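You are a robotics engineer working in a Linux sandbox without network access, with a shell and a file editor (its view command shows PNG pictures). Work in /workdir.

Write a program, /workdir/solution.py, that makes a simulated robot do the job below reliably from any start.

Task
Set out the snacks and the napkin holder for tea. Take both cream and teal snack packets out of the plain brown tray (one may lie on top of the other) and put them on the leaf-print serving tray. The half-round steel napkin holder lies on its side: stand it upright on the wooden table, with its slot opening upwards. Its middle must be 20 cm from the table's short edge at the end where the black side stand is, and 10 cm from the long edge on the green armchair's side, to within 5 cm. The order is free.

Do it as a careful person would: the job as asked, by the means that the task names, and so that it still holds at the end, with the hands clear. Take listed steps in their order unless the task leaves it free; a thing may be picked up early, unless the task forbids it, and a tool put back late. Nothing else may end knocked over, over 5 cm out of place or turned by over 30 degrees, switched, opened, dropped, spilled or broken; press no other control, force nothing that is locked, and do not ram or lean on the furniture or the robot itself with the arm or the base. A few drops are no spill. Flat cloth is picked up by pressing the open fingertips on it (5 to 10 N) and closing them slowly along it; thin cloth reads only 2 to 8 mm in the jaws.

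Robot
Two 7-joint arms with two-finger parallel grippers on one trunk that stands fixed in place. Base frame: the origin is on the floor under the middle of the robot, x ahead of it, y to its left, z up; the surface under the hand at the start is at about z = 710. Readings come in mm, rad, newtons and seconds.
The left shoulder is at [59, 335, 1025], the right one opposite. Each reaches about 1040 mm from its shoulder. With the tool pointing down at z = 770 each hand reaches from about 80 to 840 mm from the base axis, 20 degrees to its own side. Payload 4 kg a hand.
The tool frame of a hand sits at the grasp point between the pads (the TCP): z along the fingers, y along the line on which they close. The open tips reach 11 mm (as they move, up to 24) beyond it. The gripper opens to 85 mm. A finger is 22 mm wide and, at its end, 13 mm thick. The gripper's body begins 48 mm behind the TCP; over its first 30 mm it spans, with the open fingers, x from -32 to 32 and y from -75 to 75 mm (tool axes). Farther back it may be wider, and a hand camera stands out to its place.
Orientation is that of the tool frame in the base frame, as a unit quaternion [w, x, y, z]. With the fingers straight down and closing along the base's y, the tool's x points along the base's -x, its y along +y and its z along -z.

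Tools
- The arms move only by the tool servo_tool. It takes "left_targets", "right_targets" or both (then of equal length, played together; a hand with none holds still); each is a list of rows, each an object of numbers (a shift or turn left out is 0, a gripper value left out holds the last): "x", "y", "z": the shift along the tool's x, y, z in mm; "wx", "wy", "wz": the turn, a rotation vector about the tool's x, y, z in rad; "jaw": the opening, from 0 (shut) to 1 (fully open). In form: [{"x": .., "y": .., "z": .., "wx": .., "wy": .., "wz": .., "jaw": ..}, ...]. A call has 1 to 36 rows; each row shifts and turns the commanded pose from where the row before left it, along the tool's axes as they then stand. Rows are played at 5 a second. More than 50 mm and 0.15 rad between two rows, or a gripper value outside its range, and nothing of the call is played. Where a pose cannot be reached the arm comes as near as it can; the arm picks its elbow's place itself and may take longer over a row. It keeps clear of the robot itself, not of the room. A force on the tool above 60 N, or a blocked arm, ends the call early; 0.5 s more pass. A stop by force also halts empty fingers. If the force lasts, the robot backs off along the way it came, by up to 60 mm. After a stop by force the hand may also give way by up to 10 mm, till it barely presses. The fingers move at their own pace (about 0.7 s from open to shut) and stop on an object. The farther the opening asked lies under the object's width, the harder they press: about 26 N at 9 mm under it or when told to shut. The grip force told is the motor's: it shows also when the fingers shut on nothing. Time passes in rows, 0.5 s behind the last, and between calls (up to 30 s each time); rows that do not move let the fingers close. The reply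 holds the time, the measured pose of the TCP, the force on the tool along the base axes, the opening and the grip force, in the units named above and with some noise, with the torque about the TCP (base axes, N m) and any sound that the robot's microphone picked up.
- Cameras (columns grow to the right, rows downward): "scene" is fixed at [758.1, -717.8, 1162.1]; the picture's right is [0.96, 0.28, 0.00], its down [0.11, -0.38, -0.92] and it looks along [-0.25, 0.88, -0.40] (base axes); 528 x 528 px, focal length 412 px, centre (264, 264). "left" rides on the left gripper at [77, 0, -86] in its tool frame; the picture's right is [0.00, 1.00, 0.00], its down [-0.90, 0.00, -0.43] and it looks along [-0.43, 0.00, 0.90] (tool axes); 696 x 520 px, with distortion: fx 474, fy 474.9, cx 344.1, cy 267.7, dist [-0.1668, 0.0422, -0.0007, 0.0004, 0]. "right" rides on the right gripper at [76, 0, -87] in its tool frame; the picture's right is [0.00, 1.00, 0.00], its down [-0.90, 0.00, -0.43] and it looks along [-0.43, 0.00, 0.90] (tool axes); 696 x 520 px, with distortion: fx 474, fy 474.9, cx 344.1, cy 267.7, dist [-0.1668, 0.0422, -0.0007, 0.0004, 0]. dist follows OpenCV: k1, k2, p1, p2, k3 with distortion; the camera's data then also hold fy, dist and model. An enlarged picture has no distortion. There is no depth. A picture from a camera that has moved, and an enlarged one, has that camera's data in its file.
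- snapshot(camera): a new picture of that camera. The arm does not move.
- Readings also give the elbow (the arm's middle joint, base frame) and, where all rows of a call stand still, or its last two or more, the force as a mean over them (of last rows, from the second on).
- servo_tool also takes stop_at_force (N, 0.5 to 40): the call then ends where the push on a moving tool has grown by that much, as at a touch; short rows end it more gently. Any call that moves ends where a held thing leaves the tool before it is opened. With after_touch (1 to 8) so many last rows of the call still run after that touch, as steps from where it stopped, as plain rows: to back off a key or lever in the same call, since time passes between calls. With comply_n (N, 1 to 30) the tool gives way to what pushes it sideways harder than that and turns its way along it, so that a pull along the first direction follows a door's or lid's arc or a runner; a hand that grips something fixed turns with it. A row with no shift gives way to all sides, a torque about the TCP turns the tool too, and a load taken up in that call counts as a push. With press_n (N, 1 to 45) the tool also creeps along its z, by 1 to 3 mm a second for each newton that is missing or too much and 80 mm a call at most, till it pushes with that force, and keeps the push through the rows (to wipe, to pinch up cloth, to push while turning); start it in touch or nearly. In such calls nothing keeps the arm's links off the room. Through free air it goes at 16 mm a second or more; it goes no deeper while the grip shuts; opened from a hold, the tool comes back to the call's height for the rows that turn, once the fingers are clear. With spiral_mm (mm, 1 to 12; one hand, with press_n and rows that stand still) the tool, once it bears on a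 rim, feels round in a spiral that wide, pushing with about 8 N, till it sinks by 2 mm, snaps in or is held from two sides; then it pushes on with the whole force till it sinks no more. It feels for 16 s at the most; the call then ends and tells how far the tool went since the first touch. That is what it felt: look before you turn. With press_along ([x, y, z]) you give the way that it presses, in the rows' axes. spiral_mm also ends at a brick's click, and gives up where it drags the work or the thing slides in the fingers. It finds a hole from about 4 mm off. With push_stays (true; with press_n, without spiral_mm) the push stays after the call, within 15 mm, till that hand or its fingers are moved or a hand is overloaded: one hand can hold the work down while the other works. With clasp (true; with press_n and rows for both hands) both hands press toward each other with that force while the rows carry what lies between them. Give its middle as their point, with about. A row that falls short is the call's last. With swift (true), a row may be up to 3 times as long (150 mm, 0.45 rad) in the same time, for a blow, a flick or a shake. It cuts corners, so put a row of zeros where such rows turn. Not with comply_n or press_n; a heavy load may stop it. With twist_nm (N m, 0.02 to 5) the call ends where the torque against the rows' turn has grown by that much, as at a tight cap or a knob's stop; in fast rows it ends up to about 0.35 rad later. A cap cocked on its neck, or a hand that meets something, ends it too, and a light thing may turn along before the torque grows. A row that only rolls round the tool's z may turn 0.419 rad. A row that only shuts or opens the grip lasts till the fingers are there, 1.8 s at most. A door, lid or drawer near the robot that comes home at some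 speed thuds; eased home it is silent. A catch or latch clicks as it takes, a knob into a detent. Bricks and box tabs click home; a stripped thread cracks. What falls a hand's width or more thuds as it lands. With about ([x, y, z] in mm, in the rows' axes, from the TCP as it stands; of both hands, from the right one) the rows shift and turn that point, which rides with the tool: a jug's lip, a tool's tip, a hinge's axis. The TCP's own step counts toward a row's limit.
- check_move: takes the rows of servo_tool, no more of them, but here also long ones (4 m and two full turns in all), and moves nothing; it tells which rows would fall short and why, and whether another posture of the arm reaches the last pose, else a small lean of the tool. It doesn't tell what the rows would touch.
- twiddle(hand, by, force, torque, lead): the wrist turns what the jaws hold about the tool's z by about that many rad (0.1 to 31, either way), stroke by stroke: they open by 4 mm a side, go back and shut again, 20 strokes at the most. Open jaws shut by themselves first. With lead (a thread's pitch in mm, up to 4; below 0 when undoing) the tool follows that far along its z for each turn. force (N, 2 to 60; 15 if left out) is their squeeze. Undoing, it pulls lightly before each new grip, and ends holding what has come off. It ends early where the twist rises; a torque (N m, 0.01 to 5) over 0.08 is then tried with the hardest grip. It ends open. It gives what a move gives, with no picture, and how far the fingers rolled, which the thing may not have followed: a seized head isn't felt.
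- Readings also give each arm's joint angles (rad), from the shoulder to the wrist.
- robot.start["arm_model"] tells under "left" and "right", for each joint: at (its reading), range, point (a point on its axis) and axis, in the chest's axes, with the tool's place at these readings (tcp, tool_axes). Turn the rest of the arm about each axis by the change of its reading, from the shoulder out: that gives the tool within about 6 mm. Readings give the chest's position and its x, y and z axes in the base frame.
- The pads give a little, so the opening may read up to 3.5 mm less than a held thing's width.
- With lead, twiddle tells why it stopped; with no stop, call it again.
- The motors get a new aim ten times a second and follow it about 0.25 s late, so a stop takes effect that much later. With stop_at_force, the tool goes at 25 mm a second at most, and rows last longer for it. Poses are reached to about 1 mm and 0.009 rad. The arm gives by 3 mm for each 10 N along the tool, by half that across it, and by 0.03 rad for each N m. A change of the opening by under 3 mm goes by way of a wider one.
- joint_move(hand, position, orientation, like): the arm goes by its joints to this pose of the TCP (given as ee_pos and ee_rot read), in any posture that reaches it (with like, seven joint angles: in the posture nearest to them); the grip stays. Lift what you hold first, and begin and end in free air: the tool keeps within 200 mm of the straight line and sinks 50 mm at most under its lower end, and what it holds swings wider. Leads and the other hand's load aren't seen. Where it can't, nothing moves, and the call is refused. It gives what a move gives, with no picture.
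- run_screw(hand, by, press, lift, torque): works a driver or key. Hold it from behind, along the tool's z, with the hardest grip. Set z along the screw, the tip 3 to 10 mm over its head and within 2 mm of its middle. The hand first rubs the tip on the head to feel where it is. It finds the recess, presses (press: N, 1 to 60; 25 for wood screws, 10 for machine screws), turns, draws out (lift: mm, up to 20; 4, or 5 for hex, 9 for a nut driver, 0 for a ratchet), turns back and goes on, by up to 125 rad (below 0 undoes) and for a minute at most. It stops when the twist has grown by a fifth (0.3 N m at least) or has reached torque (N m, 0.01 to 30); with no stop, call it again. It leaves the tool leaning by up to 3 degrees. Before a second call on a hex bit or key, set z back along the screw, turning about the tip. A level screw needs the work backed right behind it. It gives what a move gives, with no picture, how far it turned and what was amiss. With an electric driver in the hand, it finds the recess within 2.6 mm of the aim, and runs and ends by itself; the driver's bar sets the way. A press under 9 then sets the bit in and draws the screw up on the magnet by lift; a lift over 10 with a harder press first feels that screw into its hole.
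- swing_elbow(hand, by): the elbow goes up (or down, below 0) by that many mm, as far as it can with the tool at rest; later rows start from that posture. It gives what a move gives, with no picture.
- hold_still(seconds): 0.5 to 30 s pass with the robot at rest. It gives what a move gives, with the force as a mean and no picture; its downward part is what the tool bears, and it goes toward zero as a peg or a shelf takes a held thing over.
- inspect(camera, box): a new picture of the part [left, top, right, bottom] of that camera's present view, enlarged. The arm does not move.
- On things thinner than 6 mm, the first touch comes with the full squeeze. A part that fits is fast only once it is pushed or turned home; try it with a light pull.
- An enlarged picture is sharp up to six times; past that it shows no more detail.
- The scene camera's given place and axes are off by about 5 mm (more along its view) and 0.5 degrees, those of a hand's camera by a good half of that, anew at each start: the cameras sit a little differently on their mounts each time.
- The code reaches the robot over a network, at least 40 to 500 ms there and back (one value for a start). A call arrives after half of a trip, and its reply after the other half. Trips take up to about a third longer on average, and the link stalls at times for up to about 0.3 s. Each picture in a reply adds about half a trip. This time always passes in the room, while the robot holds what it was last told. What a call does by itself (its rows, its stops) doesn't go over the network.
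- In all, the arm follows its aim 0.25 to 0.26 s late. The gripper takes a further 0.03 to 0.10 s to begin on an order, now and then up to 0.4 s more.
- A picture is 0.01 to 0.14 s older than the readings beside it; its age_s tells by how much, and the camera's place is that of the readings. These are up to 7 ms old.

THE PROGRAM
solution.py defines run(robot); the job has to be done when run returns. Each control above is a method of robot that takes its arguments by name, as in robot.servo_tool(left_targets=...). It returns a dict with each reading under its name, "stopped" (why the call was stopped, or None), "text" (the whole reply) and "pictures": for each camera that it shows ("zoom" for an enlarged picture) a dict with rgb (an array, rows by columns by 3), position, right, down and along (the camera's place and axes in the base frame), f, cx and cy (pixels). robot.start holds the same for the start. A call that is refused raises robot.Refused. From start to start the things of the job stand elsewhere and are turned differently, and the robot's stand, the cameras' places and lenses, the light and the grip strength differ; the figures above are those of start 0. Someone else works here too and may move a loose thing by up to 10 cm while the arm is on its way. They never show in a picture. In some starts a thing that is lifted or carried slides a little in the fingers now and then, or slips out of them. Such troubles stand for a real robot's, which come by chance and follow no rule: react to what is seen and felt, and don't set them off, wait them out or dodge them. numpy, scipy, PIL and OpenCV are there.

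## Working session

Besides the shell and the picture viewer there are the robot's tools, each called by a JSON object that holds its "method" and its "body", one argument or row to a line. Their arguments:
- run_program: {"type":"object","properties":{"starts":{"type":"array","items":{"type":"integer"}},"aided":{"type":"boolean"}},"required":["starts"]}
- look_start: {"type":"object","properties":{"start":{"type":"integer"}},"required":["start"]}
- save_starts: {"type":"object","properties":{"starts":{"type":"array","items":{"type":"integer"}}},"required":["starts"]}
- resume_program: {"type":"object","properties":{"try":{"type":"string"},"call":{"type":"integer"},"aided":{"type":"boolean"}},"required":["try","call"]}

Start 0 reads:
t: 0.0
left_ee_pos: [505.2, 200.0, 1019.0]
left_ee_rot: [0.0, 0.0, 1.0, 0.0]
left_force: [0.4, -0.1, 0.9]
left_moment: [0.04, 0.02, -0.01]
left_opening: 85.3
left_grasp_force: 0.0
left_joint angles: [-0.255, 0.538, -0.887, 1.429, 0.417, 1.37, 2.496]
left_elbow: [260.1, 392.5, 1390.6]
right_ee_pos: [516.9, -167.7, 1024.2]
right_ee_rot: [0.0, 0.0, 1.0, 0.0]
right_force: [0.5, 0.6, 0.2]
right_moment: [-0.02, 0.0, 0.02]
right_opening: 85.2
right_grasp_force: 0.0
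right_joint angles: [-0.12, 0.557, -0.794, 1.342, 0.393, 1.401, 2.478]
right_elbow: [278.2, -361.5, 1385.6]
chest position: [0.1, -0.1, 1024.8]
chest axes: [[1.0, -0.0002, 0.0], [0.0002, 1.0, 0.0], [0.0, 0.0, 1.0]]
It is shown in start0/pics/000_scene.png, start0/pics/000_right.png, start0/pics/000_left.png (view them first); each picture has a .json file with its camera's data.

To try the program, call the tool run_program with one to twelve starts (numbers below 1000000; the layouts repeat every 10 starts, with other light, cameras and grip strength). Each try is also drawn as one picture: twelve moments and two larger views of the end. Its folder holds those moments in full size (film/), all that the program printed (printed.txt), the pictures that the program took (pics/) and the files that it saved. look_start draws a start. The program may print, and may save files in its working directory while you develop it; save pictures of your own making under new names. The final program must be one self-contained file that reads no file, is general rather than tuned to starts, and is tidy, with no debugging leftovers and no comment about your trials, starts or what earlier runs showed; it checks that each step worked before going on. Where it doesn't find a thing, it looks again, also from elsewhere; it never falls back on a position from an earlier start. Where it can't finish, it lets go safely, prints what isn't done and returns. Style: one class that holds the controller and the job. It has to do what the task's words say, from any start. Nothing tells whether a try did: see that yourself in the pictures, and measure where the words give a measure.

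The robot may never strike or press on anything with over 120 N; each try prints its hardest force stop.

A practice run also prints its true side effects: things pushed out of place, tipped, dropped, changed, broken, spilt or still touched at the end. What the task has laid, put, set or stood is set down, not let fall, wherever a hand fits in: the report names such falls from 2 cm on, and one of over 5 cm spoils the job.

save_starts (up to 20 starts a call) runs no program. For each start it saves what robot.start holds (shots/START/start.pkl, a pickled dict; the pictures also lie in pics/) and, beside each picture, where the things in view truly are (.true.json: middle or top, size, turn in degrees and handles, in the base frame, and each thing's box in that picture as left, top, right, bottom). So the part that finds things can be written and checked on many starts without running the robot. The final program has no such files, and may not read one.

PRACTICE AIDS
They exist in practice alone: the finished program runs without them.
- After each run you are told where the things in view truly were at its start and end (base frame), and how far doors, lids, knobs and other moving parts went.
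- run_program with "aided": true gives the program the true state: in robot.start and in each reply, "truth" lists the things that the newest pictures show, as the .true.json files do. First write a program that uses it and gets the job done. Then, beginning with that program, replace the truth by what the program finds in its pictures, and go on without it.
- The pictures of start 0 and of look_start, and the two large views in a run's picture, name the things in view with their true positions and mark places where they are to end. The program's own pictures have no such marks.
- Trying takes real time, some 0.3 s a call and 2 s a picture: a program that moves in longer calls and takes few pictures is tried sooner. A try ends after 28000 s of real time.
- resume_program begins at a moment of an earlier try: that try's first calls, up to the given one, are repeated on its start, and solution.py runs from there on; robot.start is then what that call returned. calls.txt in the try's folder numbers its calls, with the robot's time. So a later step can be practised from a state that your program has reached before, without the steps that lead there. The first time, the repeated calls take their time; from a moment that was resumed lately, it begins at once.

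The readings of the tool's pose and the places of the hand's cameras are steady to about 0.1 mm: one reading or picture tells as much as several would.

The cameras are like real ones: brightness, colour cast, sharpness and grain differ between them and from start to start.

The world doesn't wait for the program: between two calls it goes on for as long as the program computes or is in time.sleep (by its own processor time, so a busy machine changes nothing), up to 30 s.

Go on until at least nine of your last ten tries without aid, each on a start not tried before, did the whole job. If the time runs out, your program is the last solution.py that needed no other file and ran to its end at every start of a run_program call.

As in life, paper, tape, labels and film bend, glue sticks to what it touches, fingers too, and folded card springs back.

```bash
cd /workdir; ls -laR . | head -50; for f in start0/pics/*.json; do echo $f; cat $f; echo; done; nproc; free -g; python3 -c "import cv2,scipy,numpy,sys;print(cv2.__version__,scipy.__version__,numpy.__version__,sys.version)"; pip list 2>/dev/null
```

```text
.:
total 16
drwxr-xr-x  4 agent agent 4096 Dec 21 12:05 .
drwxr-xr-x 22 root  root  4096 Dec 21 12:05 ..
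drwxr-xr-x  2 agent agent 4096 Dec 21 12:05 pics
drwxr-xr-x  3 agent agent 4096 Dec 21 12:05 start0

./pics:
total 8
drwxr-xr-x 2 agent agent 4096 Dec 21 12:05 .
drwxr-xr-x 4 agent agent 4096 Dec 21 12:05 ..

./start0:
total 12
drwxr-xr-x 3 agent agent 4096 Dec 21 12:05 .
drwxr-xr-x 4 agent agent 4096 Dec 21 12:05 ..
drwxr-xr-x 2 agent agent 4096 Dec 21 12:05 pics

./start0/pics:
total 1220
drwxr-xr-x 2 agent agent   4096 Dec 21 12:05 .
drwxr-xr-x 3 agent agent   4096 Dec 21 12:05 ..
-rw-r--r-- 1 agent agent    269 Jan  1  1970 000_left.json
-rw-r--r-- 1 agent agent 422682 Jan  1  1970 000_left.png
-rw-r--r-- 1 agent agent    273 Jan  1  1970 000_right.json
-rw-r--r-- 1 agent agent 448494 Jan  1  1970 000_right.png
-rw-r--r-- 1 agent agent    195 Jan  1  1970 000_scene.json
-rw-r--r-- 1 agent agent 351524 Jan  1  1970 000_scene.png
start0/pics/000_left.json
{"position": [428.9, 199.9, 1105.7], "right": [-0.0003, 1.0, 0.0006], "down": [0.9026, 0.0, 0.4305], "along": [0.4305, 0.0007, -0.9026], "f": 474.0, "cx": 344.1, "cy": 267.7, "fy": 474.9, "dist": [-0.1668, 0.0422, -0.0007, 0.0004, 0], "model": "radial", "age_s": 0.029}
start0/pics/000_right.json
{"position": [441.2, -167.4, 1111.3], "right": [0.0001, 1.0, 0.0007], "down": [0.9026, -0.0004, 0.4304], "along": [0.4304, 0.0005, -0.9026], "f": 474.0, "cx": 344.1, "cy": 267.7, "fy": 474.9, "dist": [-0.1668, 0.0422, -0.0007, 0.0004, 0], "model": "radial", "age_s": 0.038}
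start0/pics/000_scene.json
{"position": [758.1, -717.8, 1162.1], "right": [0.9613, 0.2756, 0.0], "down": [0.1093, -0.3811, -0.9181], "along": [-0.253, 0.8825, -0.3965], "f": 412.2, "cx": 264.0, "cy": 264.0, "age_s": 0.096}
2
               total        used        free      shared  buff/cache   available
Mem:               3           0           3           0           0           3
Swap:              0           0           0
4.12.0 1.16.1 2.3.5 3.13.15 (main, Aug  5 2026, 12:25:43) [GCC 15.3.0]
```

View /workdir/start0/pics/000_scene.png

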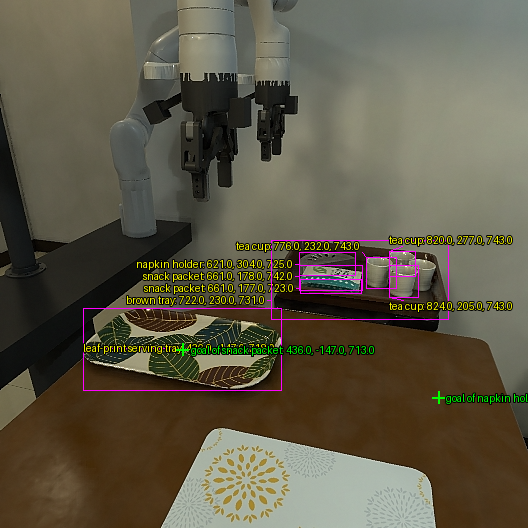

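View /workdir/start0/pics/000_right.png

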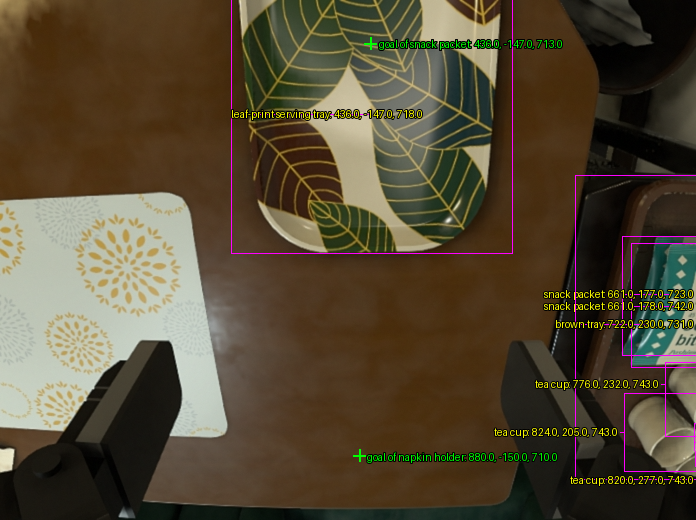

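View /workdir/start0/pics/000_left.png

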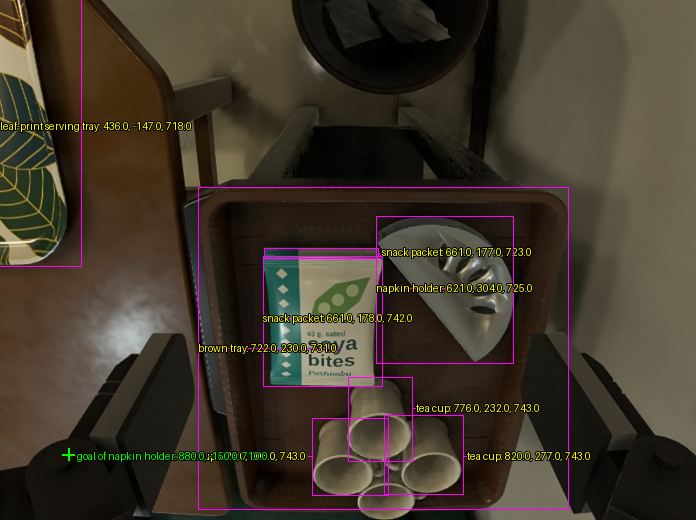

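{"method": "save_starts", "body": {
  "starts": [0,1,2,3,4,5,6,7,8,9,10,11,12,13,14,15,16,17,18,19]
}}

```text
shots/0: start.pkl, pics/000_scene.true.json, pics/000_right.true.json, pics/000_left.true.json
shots/1: start.pkl, pics/000_scene.true.json, pics/000_right.true.json, pics/000_left.true.json
shots/2: start.pkl, pics/000_scene.true.json, pics/000_right.true.json, pics/000_left.true.json
shots/3: start.pkl, pics/000_scene.true.json, pics/000_right.true.json, pics/000_left.true.json
shots/4: start.pkl, pics/000_scene.true.json, pics/000_right.true.json, pics/000_left.true.json
shots/5: start.pkl, pics/000_scene.true.json, pics/000_right.true.json, pics/000_left.true.json
shots/6: start.pkl, pics/000_scene.true.json, pics/000_right.true.json, pics/000_left.true.json
shots/7: start.pkl, pics/000_scene.true.json, pics/000_right.true.json, pics/000_left.true.json
shots/8: start.pkl, pics/000_scene.true.json, pics/000_right.true.json, pics/000_left.true.json
shots/9: start.pkl, pics/000_scene.true.json, pics/000_right.true.json, pics/000_left.true.json
shots/10: start.pkl, pics/000_scene.true.json, pics/000_right.true.json, pics/000_left.true.json
shots/11: start.pkl, pics/000_scene.true.json, pics/000_right.true.json, pics/000_left.true.json
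shots/12: start.pkl, pics/000_scene.true.json, pics/000_right.true.json, pics/000_left.true.json
shots/13: start.pkl, pics/000_scene.true.json, pics/000_right.true.json, pics/000_left.true.json
shots/14: start.pkl, pics/000_scene.true.json, pics/000_right.true.json, pics/000_left.true.json
shots/15: start.pkl, pics/000_scene.true.json, pics/000_right.true.json, pics/000_left.true.json
shots/16: start.pkl, pics/000_scene.true.json, pics/000_right.true.json, pics/000_left.true.json
shots/17: start.pkl, pics/000_scene.true.json, pics/000_right.true.json, pics/000_left.true.json
shots/18: start.pkl, pics/000_scene.true.json, pics/000_right.true.json, pics/000_left.true.json
shots/19: start.pkl, pics/000_scene.true.json, pics/000_right.true.json, pics/000_left.true.json
```

```bash
cd /workdir; ls -R shots/0; cat shots/0/pics/*.true.json; python3 -c "
import pickle,pprint
s=pickle.load(open('shots/0/start.pkl','rb'))
for k,v in s.items():
    if k=='pictures':
        for c,p in v.items(): print(c,{a:(b if a!='rgb' else b.shape) for a,b in p.items()})
    else: print(k,':',v)
"
```

```text
shots/0:
pics
start.pkl

shots/0/pics:
000_left.json
000_left.png
000_left.true.json
000_right.json
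000_right.png
000_right.true.json
000_scene.json
000_scene.png
000_scene.true.json
{"time_s": 0.0, "things": [{"name": "snack packet", "centre": [661.0, 178.0, 742.0], "size": [100.0, 135.0, 19.0], "yaw": 89.0, "tilt": 0, "foot_top_z": [733.0, 752.0], "box": [263, 256, 382, 386]}, {"name": "serving tray", "top": [436.0, -147.0, 713.0], "size": [295.0, 155.0], "yaw": -179.0}, {"name": "snack packet", "centre": [661.0, 177.0, 723.0], "size": [100.0, 135.0, 19.0], "yaw": 90.0, "tilt": 0, "foot_top_z": [714.0, 733.0], "box": [264, 248, 378, 258]}, {"name": "napkin holder", "centre": [621.0, 304.0, 725.0], "size": [158.0, 23.0, 76.0], "yaw": 39.0, "tilt": 90, "foot_top_z": [714.0, 737.0], "box": [376, 216, 513, 363]}, {"name": "leaf-print serving tray", "centre": [436.0, -147.0, 718.0], "size": [345.0, 195.0, 17.0], "yaw": -179.0, "tilt": 0, "foot_top_z": [710.0, 727.0], "box": [-29, -10, 81, 266]}, {"name": "brown tray", "centre": [722.0, 230.0, 731.0], "size": [301.0, 378.0, 42.0], "yaw": -90.0, "tilt": 0, "foot_top_z": [710.0, 752.0], "box": [198, 187, 568, 509]}, {"name": "tea cup", "centre": [776.0, 232.0, 743.0], "size": [79.0, 59.0, 58.0], "yaw": 10.0, "tilt": 0, "foot_top_z": [714.0, 772.0], "box": [348, 377, 412, 461]}, {"name": "tea cup", "centre": [824.0, 205.0, 743.0], "size": [79.0, 59.0, 58.0], "yaw": 80.0, "tilt": 0, "foot_top_z": [714.0, 772.0], "box": [312, 418, 388, 495]}, {"name": "tea cup", "centre": [820.0, 277.0, 743.0], "size": [79.0, 59.0, 58.0], "yaw": -92.0, "tilt": 0, "foot_top_z": [714.0, 772.0], "box": [384, 415, 463, 494]}]}{"time_s": 0.0, "things": [{"name": "snack packet", "centre": [661.0, 178.0, 742.0], "size": [100.0, 135.0, 19.0], "yaw": 89.0, "tilt": 0, "foot_top_z": [733.0, 752.0], "box": [631, 243, 718, 367]}, {"name": "serving tray", "top":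 [436.0, -147.0, 713.0], "size": [295.0, 155.0], "yaw": -179.0}, {"name": "snack packet", "centre": [661.0, 177.0, 723.0], "size": [100.0, 135.0, 19.0], "yaw": 90.0, "tilt": 0, "foot_top_z": [714.0, 733.0], "box": [622, 236, 718, 355]}, {"name": "napkin holder", "centre": [621.0, 304.0, 725.0], "size": [158.0, 23.0, 76.0], "yaw": 39.0, "tilt": 90, "foot_top_z": [714.0, 737.0]}, {"name": "leaf-print serving tray", "centre": [436.0, -147.0, 718.0], "size": [345.0, 195.0, 17.0], "yaw": -179.0, "tilt": 0, "foot_top_z": [710.0, 727.0], "box": [231, -21, 512, 253]}, {"name": "brown tray", "centre": [722.0, 230.0, 731.0], "size": [301.0, 378.0, 42.0], "yaw": -90.0, "tilt": 0, "foot_top_z": [710.0, 752.0], "box": [575, 175, 717, 479]}, {"name": "tea cup", "centre": [776.0, 232.0, 743.0], "size": [79.0, 59.0, 58.0], "yaw": 10.0, "tilt": 0, "foot_top_z": [714.0, 772.0], "box": [665, 362, 716, 436]}, {"name": "tea cup", "centre": [824.0, 205.0, 743.0], "size": [79.0, 59.0, 58.0], "yaw": 80.0, "tilt": 0, "foot_top_z": [714.0, 772.0], "box": [624, 393, 705, 471]}, {"name": "tea cup", "centre": [820.0, 277.0, 743.0], "size": [79.0, 59.0, 58.0], "yaw": -92.0, "tilt": 0, "foot_top_z": [714.0, 772.0], "box": [694, 423, 712, 442]}]}{"time_s": 0.0, "things": [{"name": "snack packet", "centre": [661.0, 178.0, 742.0], "size": [100.0, 135.0, 19.0], "yaw": 89.0, "tilt": 0, "foot_top_z": [733.0, 752.0], "box": [299, 265, 362, 290]}, {"name": "serving tray", "top": [436.0, -147.0, 713.0], "size": [295.0, 155.0], "yaw": -179.0}, {"name": "snack packet", "centre": [661.0, 177.0, 723.0], "size": [100.0, 135.0, 19.0], "yaw": 90.0, "tilt": 0, "foot_top_z": [714.0, 733.0], "box": [300, 279, 361, 293]}, {"name": "napkin holder", "centre": [621.0, 304.0, 725.0], "size": [158.0, 23.0, 76.0], "yaw": 39.0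, "tilt": 90, "foot_top_z": [714.0, 737.0], "box": [299, 252, 355, 275]}, {"name": "leaf-print serving tray", "centre": [436.0, -147.0, 718.0], "size": [345.0, 195.0, 17.0], "yaw": -179.0, "tilt": 0, "foot_top_z": [710.0, 727.0], "box": [83, 308, 281, 390]}, {"name": "brown tray", "centre": [722.0, 230.0, 731.0], "size": [301.0, 378.0, 42.0], "yaw": -90.0, "tilt": 0, "foot_top_z": [710.0, 752.0], "box": [271, 240, 448, 319]}, {"name": "tea cup", "centre": [776.0, 232.0, 743.0], "size": [79.0, 59.0, 58.0], "yaw": 10.0, "tilt": 0, "foot_top_z": [714.0, 772.0], "box": [366, 257, 396, 288]}, {"name": "tea cup", "centre": [824.0, 205.0, 743.0], "size": [79.0, 59.0, 58.0], "yaw": 80.0, "tilt": 0, "foot_top_z": [714.0, 772.0], "box": [389, 265, 418, 297]}, {"name": "tea cup", "centre": [820.0, 277.0, 743.0], "size": [79.0, 59.0, 58.0], "yaw": -92.0, "tilt": 0, "foot_top_z": [714.0, 772.0], "box": [389, 251, 415, 276]}]}stopped : None
text : t: 0.0
left_ee_pos: [505.2, 200.0, 1019.0]
left_ee_rot: [0.0, 0.0, 1.0, 0.0]
left_force: [0.4, -0.1, 0.9]
left_moment: [0.04, 0.02, -0.01]
left_opening: 85.3
left_grasp_force: 0.0
left_joint angles: [-0.255, 0.538, -0.887, 1.429, 0.417, 1.37, 2.496]
left_elbow: [260.1, 392.5, 1390.6]
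right_ee_pos: [516.9, -167.7, 1024.2]
right_ee_rot: [0.0, 0.0, 1.0, 0.0]
right_force: [0.5, 0.6, 0.2]
right_moment: [-0.02, 0.0, 0.02]
right_opening: 85.2
right_grasp_force: 0.0
right_joint angles: [-0.12, 0.557, -0.794, 1.342, 0.393, 1.401, 2.478]
right_elbow: [278.2, -361.5, 1385.6]
chest position: [0.1, -0.1, 1024.8]
chest axes: [[1.0, -0.0002, 0.0], [0.0002, 1.0, 0.0], [0.0, 0.0, 1.0]]
t : 0.0
left_ee_pos : [505.2, 200.0, 1019.0]
left_ee_rot : [0.0, 0.0, 1.0, 0.0]
left_force : [0.4, -0.1, 0.9]
left_moment : [0.04, 0.02, -0.01]
left_opening : 85.3
left_grasp_force : 0.0
left_joint angles : [-0.255, 0.538, -0.887, 1.429, 0.417, 1.37, 2.496]
left_elbow : [260.1, 392.5, 1390.6]
right_ee_pos : [516.9, -167.7, 1024.2]
right_ee_rot : [0.0, 0.0, 1.0, 0.0]
right_force : [0.5, 0.6, 0.2]
right_moment : [-0.02, 0.0, 0.02]
right_opening : 85.2
right_grasp_force : 0.0
right_joint angles : [-0.12, 0.557, -0.794, 1.342, 0.393, 1.401, 2.478]
right_elbow : [278.2, -361.5, 1385.6]
chest position : [0.1, -0.1, 1024.8]
chest axes : [[1.0, -0.0002, 0.0], [0.0002, 1.0, 0.0], [0.0, 0.0, 1.0]]
scene {'position': array([ 758.1, -717.8, 1162.1]), 'right': array([0.9613, 0.2756, 0.    ]), 'down': array([ 0.1093, -0.3811, -0.9181]), 'along': array([-0.253 ,  0.8825, -0.3965]), 'f': 412.2, 'cx': 264.0, 'cy': 264.0, 'age_s': 0.096, 'rgb': (528, 528, 3)}
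right {'position': array([ 441.2, -167.4, 1111.3]), 'right': array([1.e-04, 1.e+00, 7.e-04]), 'down': array([ 9.026e-01, -4.000e-04,  4.304e-01]), 'along': array([ 4.304e-01,  5.000e-04, -9.026e-01]), 'f': 474.0, 'cx': 344.1, 'cy': 267.7, 'fy': 474.9, 'dist': array([-0.1668,  0.0422, -0.0007,  0.0004,  0.    ]), 'model': 'radial', 'age_s': 0.038, 'rgb': (520, 696, 3)}
left {'position': array([ 428.9,  199.9, 1105.7]), 'right': array([-3.e-04,  1.e+00,  6.e-04]), 'down': array([0.9026, 0.    , 0.4305]), 'along': array([ 4.305e-01,  7.000e-04, -9.026e-01]), 'f': 474.0, 'cx': 344.1, 'cy': 267.7, 'fy': 474.9, 'dist': array([-0.1668,  0.0422, -0.0007,  0.0004,  0.    ]), 'model': 'radial', 'age_s': 0.029, 'rgb': (520, 696, 3)}
arm_model : {'left': {'at': [-0.25447, 0.53739, -0.88663, 1.43012, 0.41678, 1.36939, 2.49652], 'range': [[-3.05433, 3.05433], [-2.19911, 2.19911], [-3.05433, 3.05433], [0.03491, 2.53073], [-3.05433, 3.05433], [-2.04204, 2.04204], [-3.05433, 3.05433]], 'point': [[60.0, 330.0, -128.4], [58.6, 335.2, 0.0], [161.3, 368.5, 180.7], [262.4, 390.6, 364.0], [422.5, 262.9, 324.8], [505.3, 200.3, 303.7], [505.2, 200.1, 136.2]], 'axis': [[0.0, 0.0, -1.0], [-0.2518, 0.9678, 0.0], [0.4954, 0.1289, 0.859], [0.4852, 0.7793, -0.3967], [0.7829, -0.5892, -0.1999], [0.6013, 0.799, 0.0], [0.0001, -0.0001, -1.0]], 'slides': [False, False, False, False, False, False, False], 'tcp': [505.2, 200.1, -5.8], 'tool_axes': [[-1.0, 0.0001, -0.0001], [0.0001, 1.0, -0.0001], [0.0001, -0.0001, -1.0]]}, 'right': {'at': [-0.12025, 0.55711, -0.79482, 1.34286, 0.39305, 1.40098, 2.47854], 'range': [[-3.05433, 3.05433], [-2.19911, 2.19911], [-3.05433, 3.05433], [0.03491, 2.53073], [-3.05433, 3.05433], [-2.04204, 2.04204], [-3.05433, 3.05433]], 'point': [[60.0, -330.0, -128.4], [59.4, -335.3,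 0.0], [169.0, -355.0, 178.6], [276.2, -363.5, 359.5], [434.8, -232.1, 326.7], [517.0, -167.8, 308.8], [516.9, -167.6, 141.4]], 'axis': [[0.0, 0.0, 1.0], [0.1199, 0.9928, 0.0], [-0.525, 0.0634, -0.8487], [-0.5175, 0.768, 0.3774], [-0.7769, -0.6065, 0.169], [-0.6154, 0.7882, -0.0001], [0.0, 0.0, 1.0]], 'slides': [False, False, False, False, False, False, False], 'tcp': [516.9, -167.6, -0.7], 'tool_axes': [[-1.0, 0.0002, 0.0], [0.0002, 1.0, 0.0], [0.0, 0.0, -1.0]]}}
```

```bash
cd /workdir; mkdir -p dev; cat > dev/mont.py <<'E'
import pickle,numpy as np,cv2,sys
def load(i): return pickle.load(open(f'/workdir/shots/{i}/start.pkl','rb'))
if __name__=='__main__':
  for g in range(0,10,2):
    rows=[]
    for i in (g,g+1):
        s=load(i)
        ims=[s['pictures'][c]['rgb'][:520] for c in ('scene','right','left')]
        im=np.hstack(ims).copy()
        cv2.putText(im,str(i),(5,25),0,1,(255,255,0),2)
        rows.append(im)
    cv2.imwrite(f'/workdir/dev/m{g}.png',np.vstack(rows)[:,:,::-1])
E
python3 dev/mont.py
```

```text
(no output)
```

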